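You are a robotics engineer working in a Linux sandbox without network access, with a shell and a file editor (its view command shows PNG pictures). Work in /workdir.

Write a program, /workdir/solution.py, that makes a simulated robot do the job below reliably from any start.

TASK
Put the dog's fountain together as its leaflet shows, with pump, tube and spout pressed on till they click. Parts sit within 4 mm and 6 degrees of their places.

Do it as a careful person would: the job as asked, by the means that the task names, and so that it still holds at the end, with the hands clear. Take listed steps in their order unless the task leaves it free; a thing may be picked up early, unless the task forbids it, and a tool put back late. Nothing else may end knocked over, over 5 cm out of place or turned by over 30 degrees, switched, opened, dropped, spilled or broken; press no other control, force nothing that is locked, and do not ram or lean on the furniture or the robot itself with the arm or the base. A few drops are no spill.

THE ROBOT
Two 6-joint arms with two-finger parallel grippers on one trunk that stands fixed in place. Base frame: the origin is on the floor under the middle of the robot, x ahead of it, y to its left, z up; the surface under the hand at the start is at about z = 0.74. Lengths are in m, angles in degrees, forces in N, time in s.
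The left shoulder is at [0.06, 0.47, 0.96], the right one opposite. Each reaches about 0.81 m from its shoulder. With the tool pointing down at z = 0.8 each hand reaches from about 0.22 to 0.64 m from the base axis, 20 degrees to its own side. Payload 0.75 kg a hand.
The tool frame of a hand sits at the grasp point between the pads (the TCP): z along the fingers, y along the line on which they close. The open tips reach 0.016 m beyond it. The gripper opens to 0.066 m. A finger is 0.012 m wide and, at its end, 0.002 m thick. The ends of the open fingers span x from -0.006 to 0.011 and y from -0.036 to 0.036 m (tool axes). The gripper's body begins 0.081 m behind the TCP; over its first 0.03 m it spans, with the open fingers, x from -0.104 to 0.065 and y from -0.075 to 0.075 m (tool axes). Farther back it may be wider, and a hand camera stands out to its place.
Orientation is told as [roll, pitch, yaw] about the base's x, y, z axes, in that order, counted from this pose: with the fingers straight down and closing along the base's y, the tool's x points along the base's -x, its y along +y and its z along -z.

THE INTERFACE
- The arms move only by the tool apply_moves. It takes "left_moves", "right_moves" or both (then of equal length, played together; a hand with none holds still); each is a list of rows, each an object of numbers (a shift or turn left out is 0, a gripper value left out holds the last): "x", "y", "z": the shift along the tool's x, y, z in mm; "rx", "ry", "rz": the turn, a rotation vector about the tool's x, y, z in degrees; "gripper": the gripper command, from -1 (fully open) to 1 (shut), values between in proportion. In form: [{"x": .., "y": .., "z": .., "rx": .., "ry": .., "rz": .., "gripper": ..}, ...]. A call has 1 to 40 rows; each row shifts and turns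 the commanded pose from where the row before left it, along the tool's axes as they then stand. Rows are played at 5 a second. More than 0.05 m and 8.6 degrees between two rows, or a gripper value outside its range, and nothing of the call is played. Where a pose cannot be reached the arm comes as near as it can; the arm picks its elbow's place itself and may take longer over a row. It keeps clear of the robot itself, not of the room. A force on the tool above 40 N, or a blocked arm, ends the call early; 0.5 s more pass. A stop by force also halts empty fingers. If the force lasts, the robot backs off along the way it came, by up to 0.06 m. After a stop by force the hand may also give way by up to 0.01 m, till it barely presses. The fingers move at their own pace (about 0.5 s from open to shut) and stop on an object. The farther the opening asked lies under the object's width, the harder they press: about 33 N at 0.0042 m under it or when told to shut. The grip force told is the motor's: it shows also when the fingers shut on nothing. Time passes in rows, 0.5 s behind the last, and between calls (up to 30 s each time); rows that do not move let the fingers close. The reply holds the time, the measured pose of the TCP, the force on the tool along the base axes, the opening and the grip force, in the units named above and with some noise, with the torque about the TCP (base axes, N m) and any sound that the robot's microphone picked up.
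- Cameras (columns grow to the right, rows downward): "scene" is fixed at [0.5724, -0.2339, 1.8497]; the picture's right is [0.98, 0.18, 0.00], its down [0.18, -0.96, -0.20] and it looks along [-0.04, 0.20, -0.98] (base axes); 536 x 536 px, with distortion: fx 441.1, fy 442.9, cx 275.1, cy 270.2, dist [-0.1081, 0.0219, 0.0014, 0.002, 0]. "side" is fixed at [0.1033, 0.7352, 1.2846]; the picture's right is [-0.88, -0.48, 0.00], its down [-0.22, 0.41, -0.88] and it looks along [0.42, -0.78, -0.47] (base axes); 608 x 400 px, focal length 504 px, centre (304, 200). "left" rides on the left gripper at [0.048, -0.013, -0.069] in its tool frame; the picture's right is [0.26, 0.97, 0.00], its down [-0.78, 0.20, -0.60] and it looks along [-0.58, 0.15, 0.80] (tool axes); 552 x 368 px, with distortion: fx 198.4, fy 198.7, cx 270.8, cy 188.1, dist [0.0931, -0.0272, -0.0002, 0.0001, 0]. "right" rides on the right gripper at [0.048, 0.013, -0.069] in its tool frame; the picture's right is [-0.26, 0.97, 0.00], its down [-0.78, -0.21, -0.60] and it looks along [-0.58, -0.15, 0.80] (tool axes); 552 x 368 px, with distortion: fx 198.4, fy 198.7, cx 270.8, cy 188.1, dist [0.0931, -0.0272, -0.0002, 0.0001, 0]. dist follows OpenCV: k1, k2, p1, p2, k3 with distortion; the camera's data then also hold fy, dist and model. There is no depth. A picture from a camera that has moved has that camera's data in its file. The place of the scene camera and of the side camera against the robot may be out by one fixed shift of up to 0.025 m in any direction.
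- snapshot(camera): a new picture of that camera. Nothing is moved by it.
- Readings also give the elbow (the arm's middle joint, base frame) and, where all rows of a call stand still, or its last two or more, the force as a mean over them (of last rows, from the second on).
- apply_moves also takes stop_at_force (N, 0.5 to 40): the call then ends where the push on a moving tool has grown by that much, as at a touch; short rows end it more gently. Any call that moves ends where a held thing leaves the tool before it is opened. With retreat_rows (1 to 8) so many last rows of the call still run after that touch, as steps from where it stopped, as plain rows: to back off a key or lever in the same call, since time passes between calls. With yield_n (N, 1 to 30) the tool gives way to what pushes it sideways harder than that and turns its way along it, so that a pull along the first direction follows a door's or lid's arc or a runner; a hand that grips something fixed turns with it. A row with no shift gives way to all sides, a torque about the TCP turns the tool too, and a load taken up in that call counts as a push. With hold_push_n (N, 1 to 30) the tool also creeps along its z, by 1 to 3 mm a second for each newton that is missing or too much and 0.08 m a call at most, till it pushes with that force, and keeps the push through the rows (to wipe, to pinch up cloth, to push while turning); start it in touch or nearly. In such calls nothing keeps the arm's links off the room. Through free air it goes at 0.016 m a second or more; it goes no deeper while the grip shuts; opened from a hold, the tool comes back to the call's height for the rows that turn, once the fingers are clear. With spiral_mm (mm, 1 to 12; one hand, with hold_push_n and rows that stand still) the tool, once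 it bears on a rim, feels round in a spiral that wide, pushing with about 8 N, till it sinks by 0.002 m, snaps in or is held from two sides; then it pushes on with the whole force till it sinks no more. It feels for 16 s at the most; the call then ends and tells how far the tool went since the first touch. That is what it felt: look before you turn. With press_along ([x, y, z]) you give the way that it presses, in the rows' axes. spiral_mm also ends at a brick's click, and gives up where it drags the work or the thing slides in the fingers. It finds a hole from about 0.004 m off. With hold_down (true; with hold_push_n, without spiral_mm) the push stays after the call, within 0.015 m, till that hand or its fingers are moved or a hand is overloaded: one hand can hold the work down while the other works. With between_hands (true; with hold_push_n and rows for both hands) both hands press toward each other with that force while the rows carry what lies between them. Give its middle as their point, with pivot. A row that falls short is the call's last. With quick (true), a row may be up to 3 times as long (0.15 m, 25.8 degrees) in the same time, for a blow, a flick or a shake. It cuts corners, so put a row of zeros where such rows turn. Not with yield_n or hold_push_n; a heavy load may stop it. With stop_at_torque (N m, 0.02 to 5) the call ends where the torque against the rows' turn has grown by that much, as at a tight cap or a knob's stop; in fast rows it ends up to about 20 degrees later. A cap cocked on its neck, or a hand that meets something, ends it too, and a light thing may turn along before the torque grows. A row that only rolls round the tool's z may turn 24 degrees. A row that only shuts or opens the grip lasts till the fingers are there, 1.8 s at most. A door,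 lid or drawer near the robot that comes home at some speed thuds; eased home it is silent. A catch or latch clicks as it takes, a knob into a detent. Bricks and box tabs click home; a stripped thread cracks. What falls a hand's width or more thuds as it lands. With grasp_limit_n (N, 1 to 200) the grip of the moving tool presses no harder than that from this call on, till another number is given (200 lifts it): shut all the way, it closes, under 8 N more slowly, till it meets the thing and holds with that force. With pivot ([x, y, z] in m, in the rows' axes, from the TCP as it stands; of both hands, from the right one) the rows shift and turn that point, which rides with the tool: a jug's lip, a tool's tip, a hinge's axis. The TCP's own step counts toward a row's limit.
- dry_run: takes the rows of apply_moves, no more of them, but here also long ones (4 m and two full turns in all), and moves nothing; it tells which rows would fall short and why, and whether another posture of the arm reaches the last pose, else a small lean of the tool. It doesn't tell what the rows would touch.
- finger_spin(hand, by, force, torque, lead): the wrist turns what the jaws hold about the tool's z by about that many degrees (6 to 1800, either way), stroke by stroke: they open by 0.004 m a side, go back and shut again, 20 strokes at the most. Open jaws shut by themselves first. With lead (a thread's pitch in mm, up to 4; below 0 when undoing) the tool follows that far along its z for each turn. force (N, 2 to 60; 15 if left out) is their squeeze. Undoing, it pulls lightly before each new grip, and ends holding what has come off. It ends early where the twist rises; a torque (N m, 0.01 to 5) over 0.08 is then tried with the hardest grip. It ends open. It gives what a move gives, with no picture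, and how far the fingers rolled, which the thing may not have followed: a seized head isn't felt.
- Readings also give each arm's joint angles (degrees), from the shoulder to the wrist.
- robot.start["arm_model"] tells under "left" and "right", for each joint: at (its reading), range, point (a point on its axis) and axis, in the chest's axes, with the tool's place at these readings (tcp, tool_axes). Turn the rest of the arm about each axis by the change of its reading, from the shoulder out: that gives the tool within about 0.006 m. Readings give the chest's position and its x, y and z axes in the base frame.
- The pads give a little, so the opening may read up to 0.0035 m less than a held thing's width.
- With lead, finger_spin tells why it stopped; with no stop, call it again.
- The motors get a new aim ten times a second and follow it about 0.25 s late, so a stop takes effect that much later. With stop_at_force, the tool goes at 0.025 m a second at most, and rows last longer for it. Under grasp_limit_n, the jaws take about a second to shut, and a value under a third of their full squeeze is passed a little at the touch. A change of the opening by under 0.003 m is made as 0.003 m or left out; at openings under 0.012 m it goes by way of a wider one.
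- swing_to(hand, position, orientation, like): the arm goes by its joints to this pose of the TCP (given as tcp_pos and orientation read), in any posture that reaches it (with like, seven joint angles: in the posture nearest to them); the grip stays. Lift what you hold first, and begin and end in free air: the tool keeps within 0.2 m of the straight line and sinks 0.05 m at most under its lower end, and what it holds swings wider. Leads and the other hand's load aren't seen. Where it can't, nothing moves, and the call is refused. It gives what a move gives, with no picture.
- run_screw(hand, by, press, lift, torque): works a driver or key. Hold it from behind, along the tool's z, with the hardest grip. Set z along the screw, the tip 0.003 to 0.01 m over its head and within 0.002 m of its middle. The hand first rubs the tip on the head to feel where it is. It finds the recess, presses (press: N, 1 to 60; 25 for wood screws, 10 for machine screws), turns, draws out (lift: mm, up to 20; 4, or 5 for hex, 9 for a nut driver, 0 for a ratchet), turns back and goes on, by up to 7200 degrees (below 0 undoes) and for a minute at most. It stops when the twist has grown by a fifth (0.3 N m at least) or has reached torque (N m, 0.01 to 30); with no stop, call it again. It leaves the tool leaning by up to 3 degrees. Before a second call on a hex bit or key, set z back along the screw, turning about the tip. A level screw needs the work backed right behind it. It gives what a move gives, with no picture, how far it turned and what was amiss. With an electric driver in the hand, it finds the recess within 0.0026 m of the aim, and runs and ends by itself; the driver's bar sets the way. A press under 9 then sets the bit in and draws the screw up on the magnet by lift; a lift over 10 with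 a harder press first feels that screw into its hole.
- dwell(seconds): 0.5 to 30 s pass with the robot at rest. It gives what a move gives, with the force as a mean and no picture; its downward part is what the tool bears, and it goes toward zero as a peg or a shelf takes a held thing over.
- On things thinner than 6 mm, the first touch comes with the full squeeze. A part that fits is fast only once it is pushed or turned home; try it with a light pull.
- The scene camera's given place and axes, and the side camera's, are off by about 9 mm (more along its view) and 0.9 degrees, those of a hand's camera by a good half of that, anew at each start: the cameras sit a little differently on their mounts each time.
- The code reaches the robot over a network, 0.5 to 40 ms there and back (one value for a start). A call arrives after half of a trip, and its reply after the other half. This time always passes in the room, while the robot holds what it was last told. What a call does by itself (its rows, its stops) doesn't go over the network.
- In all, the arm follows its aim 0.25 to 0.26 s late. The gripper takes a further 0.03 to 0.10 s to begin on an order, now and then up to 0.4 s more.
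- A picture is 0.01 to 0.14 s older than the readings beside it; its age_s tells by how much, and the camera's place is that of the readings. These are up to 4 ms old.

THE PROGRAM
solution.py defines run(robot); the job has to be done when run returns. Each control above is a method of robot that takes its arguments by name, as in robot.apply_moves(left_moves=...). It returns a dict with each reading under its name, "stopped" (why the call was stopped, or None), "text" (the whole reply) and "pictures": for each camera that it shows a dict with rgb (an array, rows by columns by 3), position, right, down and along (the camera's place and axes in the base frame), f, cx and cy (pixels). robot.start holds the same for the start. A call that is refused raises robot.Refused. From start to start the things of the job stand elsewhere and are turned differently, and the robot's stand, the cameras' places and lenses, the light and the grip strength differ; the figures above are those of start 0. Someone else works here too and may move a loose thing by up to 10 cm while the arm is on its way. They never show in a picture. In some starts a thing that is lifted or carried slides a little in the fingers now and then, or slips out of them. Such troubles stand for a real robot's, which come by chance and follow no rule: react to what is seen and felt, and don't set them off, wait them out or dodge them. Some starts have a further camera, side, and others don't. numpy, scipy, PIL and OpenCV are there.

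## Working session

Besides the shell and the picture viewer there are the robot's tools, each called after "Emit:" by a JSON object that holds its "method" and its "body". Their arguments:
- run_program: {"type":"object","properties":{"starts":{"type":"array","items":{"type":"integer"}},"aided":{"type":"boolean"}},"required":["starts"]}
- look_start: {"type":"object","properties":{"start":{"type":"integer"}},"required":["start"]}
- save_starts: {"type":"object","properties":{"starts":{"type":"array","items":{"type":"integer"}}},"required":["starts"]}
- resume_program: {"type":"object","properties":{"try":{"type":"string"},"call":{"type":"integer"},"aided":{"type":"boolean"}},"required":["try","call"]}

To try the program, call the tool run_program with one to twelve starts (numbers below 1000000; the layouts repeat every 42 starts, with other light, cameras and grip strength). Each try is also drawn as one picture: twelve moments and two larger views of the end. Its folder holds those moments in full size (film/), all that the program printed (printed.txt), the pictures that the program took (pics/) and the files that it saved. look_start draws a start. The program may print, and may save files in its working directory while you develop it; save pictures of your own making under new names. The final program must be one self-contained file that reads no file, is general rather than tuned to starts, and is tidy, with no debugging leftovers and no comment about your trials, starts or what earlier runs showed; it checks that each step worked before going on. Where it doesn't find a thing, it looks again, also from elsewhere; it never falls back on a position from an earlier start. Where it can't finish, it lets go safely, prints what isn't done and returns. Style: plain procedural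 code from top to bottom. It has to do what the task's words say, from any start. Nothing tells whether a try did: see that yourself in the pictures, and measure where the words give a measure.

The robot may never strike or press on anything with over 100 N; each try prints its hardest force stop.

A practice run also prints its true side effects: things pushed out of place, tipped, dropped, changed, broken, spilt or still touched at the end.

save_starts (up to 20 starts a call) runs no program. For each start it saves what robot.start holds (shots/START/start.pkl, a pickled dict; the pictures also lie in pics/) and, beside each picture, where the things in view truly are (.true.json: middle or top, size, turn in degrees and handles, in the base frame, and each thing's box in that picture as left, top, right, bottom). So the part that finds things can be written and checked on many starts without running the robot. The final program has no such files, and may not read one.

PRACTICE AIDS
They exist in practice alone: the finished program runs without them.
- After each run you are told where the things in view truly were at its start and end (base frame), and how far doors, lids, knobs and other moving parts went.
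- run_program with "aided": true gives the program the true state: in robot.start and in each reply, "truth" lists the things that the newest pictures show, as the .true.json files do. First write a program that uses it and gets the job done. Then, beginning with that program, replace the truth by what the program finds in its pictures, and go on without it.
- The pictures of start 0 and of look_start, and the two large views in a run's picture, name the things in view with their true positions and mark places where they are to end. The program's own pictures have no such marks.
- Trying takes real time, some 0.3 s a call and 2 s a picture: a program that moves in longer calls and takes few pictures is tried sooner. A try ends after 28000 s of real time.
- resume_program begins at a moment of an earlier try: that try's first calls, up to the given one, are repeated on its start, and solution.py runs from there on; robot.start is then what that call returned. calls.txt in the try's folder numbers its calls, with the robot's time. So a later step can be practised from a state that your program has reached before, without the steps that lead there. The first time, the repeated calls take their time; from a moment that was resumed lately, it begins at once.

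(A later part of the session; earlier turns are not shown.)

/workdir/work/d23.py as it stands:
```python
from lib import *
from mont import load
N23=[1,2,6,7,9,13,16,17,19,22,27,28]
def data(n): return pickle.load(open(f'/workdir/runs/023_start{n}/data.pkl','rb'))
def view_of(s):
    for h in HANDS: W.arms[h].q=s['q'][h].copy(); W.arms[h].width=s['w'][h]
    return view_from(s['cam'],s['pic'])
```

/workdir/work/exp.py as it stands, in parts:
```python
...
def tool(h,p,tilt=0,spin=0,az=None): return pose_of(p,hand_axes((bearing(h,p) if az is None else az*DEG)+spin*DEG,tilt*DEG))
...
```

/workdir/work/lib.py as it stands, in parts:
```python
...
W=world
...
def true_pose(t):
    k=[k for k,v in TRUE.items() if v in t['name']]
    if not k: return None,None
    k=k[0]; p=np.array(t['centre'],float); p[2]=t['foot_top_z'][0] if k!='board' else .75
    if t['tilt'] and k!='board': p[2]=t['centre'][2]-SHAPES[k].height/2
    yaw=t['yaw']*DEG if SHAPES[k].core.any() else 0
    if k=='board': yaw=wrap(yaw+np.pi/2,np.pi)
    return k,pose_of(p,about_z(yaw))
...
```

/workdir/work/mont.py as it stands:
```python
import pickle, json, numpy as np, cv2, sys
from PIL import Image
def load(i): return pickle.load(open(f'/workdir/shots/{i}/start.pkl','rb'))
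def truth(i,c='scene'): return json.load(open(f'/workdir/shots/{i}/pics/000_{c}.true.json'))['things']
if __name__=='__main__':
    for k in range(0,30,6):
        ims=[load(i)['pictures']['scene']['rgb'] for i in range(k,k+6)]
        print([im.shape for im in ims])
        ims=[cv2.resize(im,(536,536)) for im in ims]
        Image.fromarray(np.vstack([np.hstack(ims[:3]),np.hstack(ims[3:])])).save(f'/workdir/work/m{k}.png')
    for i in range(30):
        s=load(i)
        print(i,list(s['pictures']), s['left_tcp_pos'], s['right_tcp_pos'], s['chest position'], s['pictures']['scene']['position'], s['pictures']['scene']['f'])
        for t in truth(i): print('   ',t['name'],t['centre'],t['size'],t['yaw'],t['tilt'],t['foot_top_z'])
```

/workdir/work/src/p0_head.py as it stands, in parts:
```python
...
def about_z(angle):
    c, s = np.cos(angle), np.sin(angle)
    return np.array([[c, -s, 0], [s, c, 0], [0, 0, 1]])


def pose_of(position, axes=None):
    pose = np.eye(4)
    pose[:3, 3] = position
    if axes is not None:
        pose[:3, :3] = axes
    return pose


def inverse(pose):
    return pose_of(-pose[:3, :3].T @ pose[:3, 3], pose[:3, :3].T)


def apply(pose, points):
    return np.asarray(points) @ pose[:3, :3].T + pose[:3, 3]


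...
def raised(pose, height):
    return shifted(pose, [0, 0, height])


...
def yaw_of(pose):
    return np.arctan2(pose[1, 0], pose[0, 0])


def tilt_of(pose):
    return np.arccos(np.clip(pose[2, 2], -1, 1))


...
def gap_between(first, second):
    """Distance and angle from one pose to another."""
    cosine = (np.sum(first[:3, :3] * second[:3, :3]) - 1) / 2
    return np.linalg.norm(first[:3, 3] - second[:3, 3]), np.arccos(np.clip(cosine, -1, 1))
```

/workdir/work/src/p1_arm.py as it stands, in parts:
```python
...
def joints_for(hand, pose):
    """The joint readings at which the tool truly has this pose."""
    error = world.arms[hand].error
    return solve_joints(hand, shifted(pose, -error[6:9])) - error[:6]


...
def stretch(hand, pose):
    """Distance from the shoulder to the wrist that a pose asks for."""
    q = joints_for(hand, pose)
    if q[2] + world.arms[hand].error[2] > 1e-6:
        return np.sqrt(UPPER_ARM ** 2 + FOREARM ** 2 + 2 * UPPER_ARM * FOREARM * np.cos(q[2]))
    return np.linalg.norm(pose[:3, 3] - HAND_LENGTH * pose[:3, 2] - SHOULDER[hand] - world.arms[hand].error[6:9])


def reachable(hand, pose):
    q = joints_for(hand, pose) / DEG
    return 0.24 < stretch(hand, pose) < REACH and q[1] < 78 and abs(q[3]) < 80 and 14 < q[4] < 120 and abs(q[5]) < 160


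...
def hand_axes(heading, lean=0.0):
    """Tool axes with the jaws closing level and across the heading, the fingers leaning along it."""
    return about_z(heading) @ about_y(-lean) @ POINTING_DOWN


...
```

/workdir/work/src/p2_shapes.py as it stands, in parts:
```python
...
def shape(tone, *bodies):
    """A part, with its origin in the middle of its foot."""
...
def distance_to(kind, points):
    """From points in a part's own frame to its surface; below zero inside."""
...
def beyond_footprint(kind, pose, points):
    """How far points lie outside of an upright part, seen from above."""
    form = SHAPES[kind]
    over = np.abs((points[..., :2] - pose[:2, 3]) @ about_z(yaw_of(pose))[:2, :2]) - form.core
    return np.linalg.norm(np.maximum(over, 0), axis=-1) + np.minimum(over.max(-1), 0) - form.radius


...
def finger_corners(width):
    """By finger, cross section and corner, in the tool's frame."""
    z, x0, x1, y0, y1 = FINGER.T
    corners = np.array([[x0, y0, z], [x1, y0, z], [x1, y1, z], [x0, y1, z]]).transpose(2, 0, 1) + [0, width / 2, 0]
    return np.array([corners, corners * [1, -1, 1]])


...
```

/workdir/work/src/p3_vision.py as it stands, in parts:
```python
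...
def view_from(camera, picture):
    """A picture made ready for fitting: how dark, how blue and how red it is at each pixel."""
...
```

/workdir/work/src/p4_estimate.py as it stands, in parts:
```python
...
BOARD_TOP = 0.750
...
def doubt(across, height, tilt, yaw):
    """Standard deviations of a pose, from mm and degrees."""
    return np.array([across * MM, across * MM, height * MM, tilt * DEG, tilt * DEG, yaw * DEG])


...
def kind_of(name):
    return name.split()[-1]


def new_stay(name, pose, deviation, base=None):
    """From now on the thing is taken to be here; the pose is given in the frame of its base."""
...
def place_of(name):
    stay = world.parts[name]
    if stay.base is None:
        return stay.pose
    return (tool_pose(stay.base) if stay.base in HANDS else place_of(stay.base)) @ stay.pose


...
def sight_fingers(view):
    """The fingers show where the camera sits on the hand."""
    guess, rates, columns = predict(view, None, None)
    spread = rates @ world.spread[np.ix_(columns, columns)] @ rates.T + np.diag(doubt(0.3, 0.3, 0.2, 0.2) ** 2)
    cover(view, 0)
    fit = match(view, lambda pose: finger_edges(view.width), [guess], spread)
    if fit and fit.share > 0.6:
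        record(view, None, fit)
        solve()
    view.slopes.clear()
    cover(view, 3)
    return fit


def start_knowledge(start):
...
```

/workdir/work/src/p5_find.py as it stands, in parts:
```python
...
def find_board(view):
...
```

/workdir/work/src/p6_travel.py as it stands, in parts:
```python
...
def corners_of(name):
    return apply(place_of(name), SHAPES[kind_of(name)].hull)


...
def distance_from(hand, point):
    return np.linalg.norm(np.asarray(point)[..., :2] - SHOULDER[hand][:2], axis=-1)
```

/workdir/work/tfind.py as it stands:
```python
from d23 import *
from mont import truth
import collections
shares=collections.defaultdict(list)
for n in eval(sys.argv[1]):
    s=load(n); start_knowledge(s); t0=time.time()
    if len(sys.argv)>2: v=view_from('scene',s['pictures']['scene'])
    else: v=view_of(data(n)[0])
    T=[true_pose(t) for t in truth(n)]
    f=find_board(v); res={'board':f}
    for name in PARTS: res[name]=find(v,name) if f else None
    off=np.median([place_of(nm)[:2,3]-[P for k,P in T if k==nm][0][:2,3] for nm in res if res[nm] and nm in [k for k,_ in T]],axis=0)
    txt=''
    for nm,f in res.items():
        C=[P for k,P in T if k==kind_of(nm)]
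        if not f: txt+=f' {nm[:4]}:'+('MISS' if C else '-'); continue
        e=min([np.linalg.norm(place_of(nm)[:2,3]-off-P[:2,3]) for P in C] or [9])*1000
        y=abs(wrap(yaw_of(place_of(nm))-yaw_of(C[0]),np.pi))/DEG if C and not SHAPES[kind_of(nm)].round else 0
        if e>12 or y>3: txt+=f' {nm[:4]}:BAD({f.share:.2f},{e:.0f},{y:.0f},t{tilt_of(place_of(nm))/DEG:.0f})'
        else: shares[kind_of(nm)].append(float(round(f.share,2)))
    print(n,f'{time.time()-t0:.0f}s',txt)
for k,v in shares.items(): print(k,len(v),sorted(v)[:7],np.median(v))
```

```bash
cd /workdir/work; sed -i 's/if fit and fit.share > 0.6:/if fit and fit.share > 0.5:/' src/p4_estimate.py
cat > src/p7_plan.py <<'E'
# ---------------------------------------------------------------- planning

def fitting(seat, entries, grip, width, reach, relay, clicks=False, sides=(0,)):
    """How a part goes in, all in mm: the height of its foot above the basin's, the heights above that at which
    it enters something, the height and width at which it is held, how far beyond the arm's easy reach
    it can be fitted, and the cost of setting it down on the way."""
    return SimpleNamespace(seats=[pose_of([x * MM, 0, seat * MM]) for x in sides], entries=np.array(entries) * MM,
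                           grip=grip * MM, width=width * MM, reach=reach * MM, relay=relay, clicks=clicks)


FITTINGS = {"pump": fitting(6, [4], 19, 39.8, 65, 1.5, clicks=True),
            "ring": fitting(11, [25], 15, 57.6, 65, 1.5),
            "tube": fitting(36, [10], 42, 16, 115, 5, clicks=True),
            "tray": fitting(46, [66, 29], 19, 29.5, 115, 3),
            "filter": fitting(50.4, [3.5], 13.5, 52, 115, 1.5, sides=(-56, 56)),
            "plate": fitting(68, [44, 7], 22, 31.5, 125, 3),
            "cap": fitting(102, [10], 20, 41.5, 125, 1.5, clicks=True)}
ORDER = ("pump", "ring", "tube", "tray", "first filter", "second filter", "plate", "cap")
EASY_REACH = 0.58
PINCH = np.array([2, 0, 8]) * MM                     # the middle of the fingertips' faces, in the tool's frame
HAND_BOXES = (((-27, 27), (-80, 80), (-99, -71)), ((40, 67), (-30, 30), (-88, -61)),
              ((-125, -45), (-35, 35), (-140, -92)), ((-40, 40), (-40, 40), (-200, -110)))
HAND_BODY = np.concatenate([np.stack(np.meshgrid(*[np.linspace(low, high, (high - low) // 18 + 2) for low, high in box]), -1).reshape(-1, 3)
                            for box in HAND_BOXES]) * MM
HEADINGS = np.arange(0, 360, 10) * DEG


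def opening_for(name):
    return 0.035 if name == "basin" else min(OPEN, FITTINGS[kind_of(name)].width + 0.018)


def hand_points(width):
    corners = finger_corners(width)
    rings = np.concatenate([corners, (corners + np.roll(corners, 1, axis=2)) / 2], axis=2)
    return np.concatenate([np.linspace(rings[:, :-1], rings[:, 1:], 4, endpoint=False).reshape(-1, 3), HAND_BODY])


def layout(name, pose):
    """Where everything is if this thing is at that pose."""
    carried = {other: pose @ stay.pose for other, stay in world.parts.items() if stay.base == name}
    return {**{other: place_of(other) for other in world.parts}, **carried, name: pose}


def clearance(tools, width, places):
    """The least gap between the hand at each of these poses and the things in their places."""
    points = np.einsum("nij,pj->npi", tools[:, :3, :3], hand_points(width)) + tools[:, None, :3, 3]
    gaps = points[..., 2] - (BOARD_TOP - 0.01)
    for name, pose in places.items():
        form, local = SHAPES[kind_of(name)], apply(inverse(pose), points)
        near = (np.abs(local[..., 0]) < form.half[0] + 0.015) & (np.abs(local[..., 1]) < form.half[1] + 0.015)
        near &= local[..., 2] < form.height + 0.015
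        gaps[near] = np.minimum(gaps[near], distance_to(kind_of(name), local[near]))
    return gaps.min(1)


def effort(hand, tool):
    """How awkward a pose is for an arm, which must also be able to come to it from above."""
    lean = np.arccos(np.clip(-tool[2, 2], -1, 1))
    if lean > 58 * DEG or np.linalg.norm(tool[:3, 3] - HAND_LENGTH * tool[:3, 2] - SHOULDER[hand]) > REACH + 0.02:
        return np.inf
    if not (reachable(hand, tool) and reachable(hand, raised(tool, 0.05))):
        return np.inf
    q = joints_for(hand, tool)
    return (max(0, stretch(hand, tool) - 0.55) / 0.04) ** 2 + (lean / (30 * DEG)) ** 2 + (q[5] / (110 * DEG)) ** 2 + (q[3] / (50 * DEG)) ** 2


def grasp_costs(hand, name, pose, grasps):
    """The cost of each way to hold a thing at this pose; a grasp is the tool's pose in the thing's frame."""
    tools = pose @ grasps.reshape(-1, 4, 4)
    costs = np.array([effort(hand, tool) for tool in tools])
    if (able := np.isfinite(costs)).any():
        gaps = clearance(tools[able], opening_for(name), layout(name, pose))
        costs[able] += np.where(gaps > 1.5 * MM, (np.maximum(0, 9 * MM - gaps) / (4 * MM)) ** 2, np.inf)
    return costs.reshape(grasps.shape[:-2])


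def grasp_at(point, heading, lean):
    return pose_of(point, hand_axes(heading, lean)) @ pose_of(-PINCH)


def grasps_of(name, pose):
    """By heading and lean. The jaws close across the part's axis."""
    leans = np.arange(-20, 56, 5) if tilt_of(pose) < 10 * DEG else np.arange(-180, 180, 5)
    return np.array([[grasp_at([0, 0, FITTINGS[kind_of(name)].grip], heading, lean * DEG) for lean in leans] for heading in HEADINGS])


def plan_move(name, source, target, hands=HANDS):
    """The easiest way to take a part from one pose to another in one hand, or None."""
    grasps, plans = grasps_of(name, source), []
    for hand in hands:
        taking = grasp_costs(hand, name, source, grasps)
        if np.isfinite(taking).any():
            giving = grasp_costs(hand, name, target, grasps)
            costs = taking + (giving.min(0) if SHAPES[kind_of(name)].round else np.minimum(giving, np.roll(giving, len(HEADINGS) // 2, 0)))
            best = np.unravel_index(np.argmin(costs), costs.shape)
            plans.append(SimpleNamespace(hand=hand, grasp=grasps[best], target=target, cost=costs[best]))
    return min((plan for plan in plans if np.isfinite(plan.cost)), key=lambda plan: plan.cost, default=None)


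def plan_fitting(name, source):
    """The easiest way from a pose into a free seat, or None."""
    taken = [stay.pose for other, stay in world.parts.items() if stay.base == "basin" and other != name and stay.kind == kind_of(name)]
    plans = []
    for seat in FITTINGS[kind_of(name)].seats:
        if all(gap_between(seat, pose)[0] > 0.03 for pose in taken) and (plan := plan_move(name, source, place_of("basin") @ seat)):
            plan.seat = seat
            plans.append(plan)
    return min(plans, key=lambda plan: plan.cost, default=None)


def room_at(name, places, yaw):
    """The gap that an upright thing would leave to all others at each of these places."""
    form = SHAPES[kind_of(name)]
    gaps = np.full(places.shape[:-1], 0.1)
    for other, stay in world.parts.items():
        if other not in (name, "board") and stay.base is None:
            offsets = corners_of(other)[:, :2] - places[..., None, :]
            gaps = np.minimum(gaps, beyond_footprint(kind_of(name), pose_of(0, about_z(yaw)), offsets).min(-1))
            gaps = np.minimum(gaps, beyond_footprint(stay.kind, stay.pose, places) - form.half.min())
    return gaps


def strain(distance, kind):
    """A rough cost of working on a part at this distance from the shoulder."""
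    share = np.maximum(distance - EASY_REACH, 0) / FITTINGS[kind].reach
    return 3 * share ** 2 + 40 * np.maximum(share - 1, 0)


def plan_relay(name):
    """The easiest way to a free place on the board from which the part can then be fitted, or None."""
    kind, source, places = kind_of(name), place_of(name), GROUND[::8, ::8].reshape(-1, 2)
    form = SHAPES[kind]
    places = places[beyond_footprint("board", place_of("board"), places) < -min(form.half[0] + 0.015, 0.05)]
    first = min(HANDS, key=lambda hand: distance_from(hand, source[:3, 3]))
    rough = np.min([strain(distance_from(hand, places), "pump") + strain(distance_from(hand, place_of("basin")[:3, 3]), kind) for hand in HANDS], axis=0)
    rough += strain(distance_from(first, places), "cap") + np.linalg.norm(places - source[:2, 3], axis=1)
    choices = []
    for yaw in [0] if form.round else np.arange(0, 180, 20) * DEG:
        room = room_at(name, places, yaw)
        costs = np.where(room > 0.012, rough + (np.maximum(0, 0.06 - room) / 0.03) ** 2, np.inf)
        for _ in range(6 if form.round else 1):
            best = np.argmin(costs)
            choices.append((costs[best], pose_of([*places[best], BOARD_TOP], about_z(yaw))))
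            costs[np.linalg.norm(places - places[best], axis=1) < 0.04] = np.inf
    plans = []
    for cost, spot in sorted(choices, key=lambda choice: choice[0]):
        if np.isfinite(cost) and (plan := plan_move(name, source, spot)) and (onward := plan_fitting(name, spot)):
            plan.cost += onward.cost
            plan.seat = None
            plans.append(plan)
            if len(plans) == (2 if form.round else 5):
                break
    return min(plans, key=lambda plan: plan.cost, default=None)


def basin_costs(places, yaw, names):
    """A rough cost of fitting these parts with the basin at each of the places."""
    total = (np.maximum(0, 0.04 - room_at("basin", places, yaw)) / 0.035) ** 2
    for name in names:
        kind, source = kind_of(name), place_of(name)[:3, 3]
        for seat in FITTINGS[kind].seats:
            away = {hand: distance_from(hand, places + (about_z(yaw) @ seat[:3, 3])[:2]) for hand in HANDS}
            ways = [strain(np.maximum(away[hand], distance_from(hand, source)), kind) for hand in HANDS]
            ways += [strain(away[hand], kind) + FITTINGS[kind].relay for hand in HANDS]
            total += np.min(ways, axis=0) / len(FITTINGS[kind].seats)
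    return total


def basin_grasps():
    """Pinches of the basin's wall."""
    x, y = SHAPES["basin"].half - 2 * MM
    walls = [([along, side * y, 0.062], 0) for side in (-1, 1) for along in (-0.05, 0, 0.05)]
    walls += [([side * x, along, 0.062], 90) for side in (-1, 1) for along in (-0.03, 0, 0.03)]
    return np.array([grasp_at(point, (heading + flip) * DEG, lean * DEG)
                     for point, heading in walls for flip in (0, 180) for lean in (-10, 0, 10, 20, 30)])


def plan_shift(names, gain):
    """A slide of the basin to where these parts are easier to fit, if one is worth that much; else None."""
    now = place_of("basin")
    shifts = np.stack(np.meshgrid(*[np.arange(-0.2, 0.201, 0.01)] * 2), -1).reshape(-1, 2)
    shifts = shifts[beyond_footprint("board", place_of("board"), now[:2, 3] + shifts) < -0.04]
    present = basin_costs(now[None, :2, 3], yaw_of(now), names)[0]
    least_room = min(0.012, room_at("basin", now[None, :2, 3], yaw_of(now))[0] - MM)
    choices = []
    for swing in np.arange(-45, 46, 15) * DEG:
        costs = basin_costs(now[:2, 3] + shifts, yaw_of(now) + swing, names) + 3 * np.linalg.norm(shifts, axis=1) + 0.7 * abs(swing)
        free = np.flatnonzero(costs < present - gain)
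        for share in np.linspace(1, 0.1, 10):
            free = free[room_at("basin", now[:2, 3] + share * shifts[free], yaw_of(now) + share * swing) > (0.012 if share == 1 else least_room)]
        choices += [(costs[i], pose_of(now[:3, 3] + [*shifts[i], 0], about_z(swing) @ now[:3, :3])) for i in free]
    grasps = basin_grasps()
    off_middle = np.abs(apply(np.eye(4), (grasps @ np.r_[PINCH, 1])[:, :3])[:, :2]).min(1)
    taking = {hand: grasp_costs(hand, "basin", now, grasps) + off_middle / 0.05 for hand in HANDS}
    for _, target in sorted(choices, key=lambda choice: choice[0])[:150]:
        plans = []
        for hand in HANDS:
            if len(able := np.flatnonzero(np.isfinite(taking[hand]))):
                costs = taking[hand][able] + grasp_costs(hand, "basin", target, grasps[able])
                plans.append(SimpleNamespace(hand=hand, grasp=grasps[able[np.argmin(costs)]], target=target, cost=costs.min()))
        if plans and np.isfinite((plan := min(plans, key=lambda plan: plan.cost)).cost):
            return plan
    return None
E
cat > tplan.py <<'E'
from d23 import *
from mont import truth
def setup(n):
    s=load(n); start_knowledge(s); k2=0
    T=[true_pose(t) for t in truth(n)]
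    v=view_from('scene',s['pictures']['scene']); find_board(v)
    for k,P in T:
        if k and k!='board':
            if k=='filter': k=('first filter','second filter')[k2]; k2+=1
            new_stay(k,P,doubt(1,1,1,1))
    missing=[p for p in PARTS if p not in W.parts]
    for m in missing: new_stay(m,pose_of([.34,{'ring':-.2,'cap':-.28,'tube':-.12,'pump':.1}.get(m,.2),.75]),doubt(1,1,1,1))
    new_stay('peg',place_of('tube'),doubt(1,1,1,1))
    return missing
def lean_of(g): return np.arctan2(-g[2,0],-g[2,2])/DEG
for n in eval(sys.argv[1]):
    t0=time.time(); m=setup(n); txt=f'{n}{"?" if m else ""} B{(place_of("basin")[:2,3]*100).round().astype(int).tolist()}'
    for name in ORDER:
        if name in ('pump','tray'):
            names=ORDER[:3] if name=='pump' else ORDER[3:]
            for _ in range(2):
                p=plan_shift(names,1.5)
                if not p: break
                a=gap_between(p.target,place_of('basin'))[1]/DEG
                W.parts['basin'].pose=p.target; txt+=f' >{p.hand[0]}{(p.target[:2,3]*100).round().astype(int).tolist()}r{a:.0f}'
        p=plan_fitting(name,place_of(name))
        if not p or p.cost>6+FITTINGS[kind_of(name)].relay:
            r=plan_relay(name)
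            if r and (not p or r.cost<p.cost+2):
                txt+=f' RELAY{r.hand[0]}{lean_of(r.grasp):.0f}'; W.parts[name].pose=r.target; p=plan_fitting(name,r.target)
        if not p: txt+=f' {name[:2]}:FAIL'; new_stay(name,FITTINGS[kind_of(name)].seats[0],doubt(1,1,1,1),'basin'); continue
        txt+=f' {name[:2]}:{p.hand[0]}{lean_of(p.grasp):.0f}/{p.cost:.0f}'
        new_stay(name,p.seat,doubt(1,1,1,1),'basin')
    print(txt,f'{time.time()-t0:.0f}s',flush=True)
E
(python3 tplan.py "range(15)" > o1.txt 2>&1 &  python3 tplan.py "range(15,30)" > o2.txt 2>&1; wait); cat o1.txt o2.txt
```

```text
0 B[56, -6] >r[50, -11]r0 pu:r10/1 ri:r5/3 tu:r5/0 >r[44, -2]r45 tr:l15/3 fi:l-0/3 RELAYl-0 se:l30/8 pl:r5/5 ca:r10/0 8s
1 B[55, 2] >l[44, 0]r30 pu:l10/1 ri:r15/3 tu:r15/1 tr:l10/3 fi:l5/3 se:l15/5 pl:r10/6 ca:r15/1 5s
2 B[64, -20] >r[59, -22]r0 pu:r5/0 ri:r5/3 tu:r10/0 RELAYl25 tr:r5/2 fi:r30/7 RELAYl5 se:r5/3 pl:r5/4 ca:r10/0 9s
3 B[47, 9] pu:l5/0 RELAYr-0 ri:l20/5 tu:l5/0 >l[33, 10]r0 tr:l-0/1 fi:l-0/2 se:l-0/2 pl:r15/6 ca:l15/1 8s
4 B[56, -1] >r[48, -5]r15 RELAYl-0 pu:r15/1 ri:r10/3 tu:r10/0 tr:l25/5 fi:l15/4 se:r30/7 pl:r5/4 ca:r10/0 10s
5 B[53, 6] >l[36, 3]r0 pu:l-0/0 ri:r10/3 tu:r10/0 tr:l-0/1 fi:l-0/2 se:l-0/3 pl:r5/4 ca:r10/0 7s
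6 B[60, -22] pu:r10/0 ri:r10/3 tu:r10/0 tr:r35/6 fi:r5/4 se:r20/5 pl:r10/5 ca:r10/1 5s
7 B[51, -18] pu:r25/3 ri:r-0/3 tu:r-0/0 tr:FAIL RELAYl10 fi:r-0/2 se:r15/4 pl:r-0/3 ca:r-0/0 12s
8 B[55, -1] >l[52, 9]r15 pu:l10/1 ri:l10/3 tu:l20/1 >l[37, 3]r0 tr:l-0/1 fi:l-0/2 se:l5/3 pl:r5/5 ca:r10/0 7s
9 B[59, -7] >r[53, -11]r30 pu:r10/0 ri:r5/4 tu:r10/0 >r[42, -2]r15 tr:l10/3 fi:l5/3 se:l15/5 pl:r-0/4 ca:r10/0 6s
10 B[52, -1] >l[47, 6]r15 pu:l5/0 ri:l5/3 tu:l20/2 >l[36, 3]r0 tr:l-0/1 fi:l-0/2 se:l5/3 pl:r5/4 ca:r10/0 6s
11 B[50, 2] >l[49, 8]r0 pu:l5/0 ri:l10/3 tu:l10/0 >l[33, 7]r0 tr:l-0/1 fi:l-0/2 se:l-0/2 pl:r10/5 ca:r15/1 8s
12 B[59, -4] >r[52, 8]r45 pu:l10/1 ri:l10/3 tu:l25/2 >l[41, 1]r15 tr:l5/2 fi:l-0/2 se:l15/4 pl:r10/5 ca:r15/1 6s
13 B[60, 5] >l[52, 10]r30 pu:l10/0 RELAYr10 ri:l10/3 tu:l20/1 >l[43, 1]r30 tr:l5/2 fi:l-0/2 se:l20/5 pl:r10/5 ca:r15/1 7s
14 B[52, -11] pu:r5/0 ri:r5/3 tu:r10/0 >r[37, -4]r15 tr:l10/3 fi:l5/3 se:r-0/4 pl:r-0/3 ca:r-5/0 6s
15 B[55, 11] pu:l10/1 ri:l10/3 tu:l15/1 >l[40, 5]r45 tr:l-0/1 fi:l-0/2 se:l5/3 pl:r15/6 ca:r15/1 6s
16 B[54, 0] >l[46, 4]r0 pu:l5/0 ri:l10/3 tu:l10/1 >l[32, 7]r0 tr:l-0/1 fi:l-0/2 se:l-0/2 pl:r10/5 ca:r15/1 7s
17 B[56, -8] >r[52, -11]r0 pu:r5/0 ri:r5/3 tu:r10/0 >r[32, -3]r0 tr:l-0/1 fi:l-0/2 se:l15/4 pl:r-0/3 ca:r-5/0 7s
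18 B[53, -2] >r[44, 1]r15 pu:l10/0 ri:r10/4 tu:r15/1 tr:l5/2 fi:l-0/2 se:l20/5 pl:r15/6 ca:r15/1 6s
19 B[53, -6] >r[48, -6]r0 RELAYl15 pu:r30/7 ri:r10/3 tu:r10/0 >r[47, 2]r15 tr:l10/3 fi:l5/3 se:l20/6 pl:r20/7 ca:l15/1 7s
20 B[58, 8] >l[56, 17]r15 pu:l5/1 ri:l10/3 tu:l20/1 >l[41, 4]r0 tr:l-0/1 fi:l-0/2 se:l5/3 pl:r15/6 ca:r15/1 6s
21 B[59, -8] >r[52, -12]r0 pu:r15/2 ri:r5/3 tu:r5/0 >r[39, 2]r15 tr:l-0/1 fi:l15/4 se:l15/4 pl:r5/5 ca:r10/0 6s
22 B[58, -20] pu:r10/0 ri:r10/3 tu:r10/0 >r[38, -3]r15 tr:l10/3 fi:l5/3 se:l15/4 pl:r-0/3 ca:r-0/0 5s
23 B[61, 4] >l[49, 6]r0 pu:l10/0 ri:l10/3 tu:l15/1 >l[35, 8]r0 tr:l-0/1 fi:l-0/2 se:l-0/2 pl:r15/6 ca:r20/2 7s
24 B[53, 0] >r[49, -6]r0 RELAYl-0 pu:r10/0 ri:r10/3 tu:r10/0 >r[43, 2]r45 tr:l10/3 fi:l-0/2 se:l15/5 pl:r10/6 ca:r15/1 8s
25 B[60, -8] >r[54, -14]r0 pu:r25/3 ri:r5/3 tu:r10/0 >r[39, 4]r45 tr:l-0/1 fi:l-0/2 se:l15/5 pl:r10/6 ca:r15/1 6s
26 B[55, -5] >r[51, -8]r15 pu:r30/6 ri:r5/4 tu:r10/0 >r[48, 0]r0 >r[37, 0]r15 tr:l-0/1 fi:l-0/2 se:l5/3 pl:r-0/3 ca:r5/0 6s
27 B[59, -10] >r[41, 0]r45 pu:l5/0 ri:r10/3 tu:r10/0 tr:l20/4 fi:l-0/2 se:l20/5 pl:r5/4 ca:r10/0 5s
28 B[56, -2] >r[51, -9]r0 pu:r15/1 ri:r10/3 tu:r10/1 >r[45, 1]r45 tr:l10/2 fi:l10/4 se:l10/4 pl:r15/6 ca:r20/1 7s
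29 B[52, -6] >r[50, -8]r0 pu:r20/1 ri:r5/3 tu:r10/0 >r[42, 1]r30 tr:l5/2 fi:l5/3 se:l5/3 pl:r10/5 ca:r15/1 6s
```

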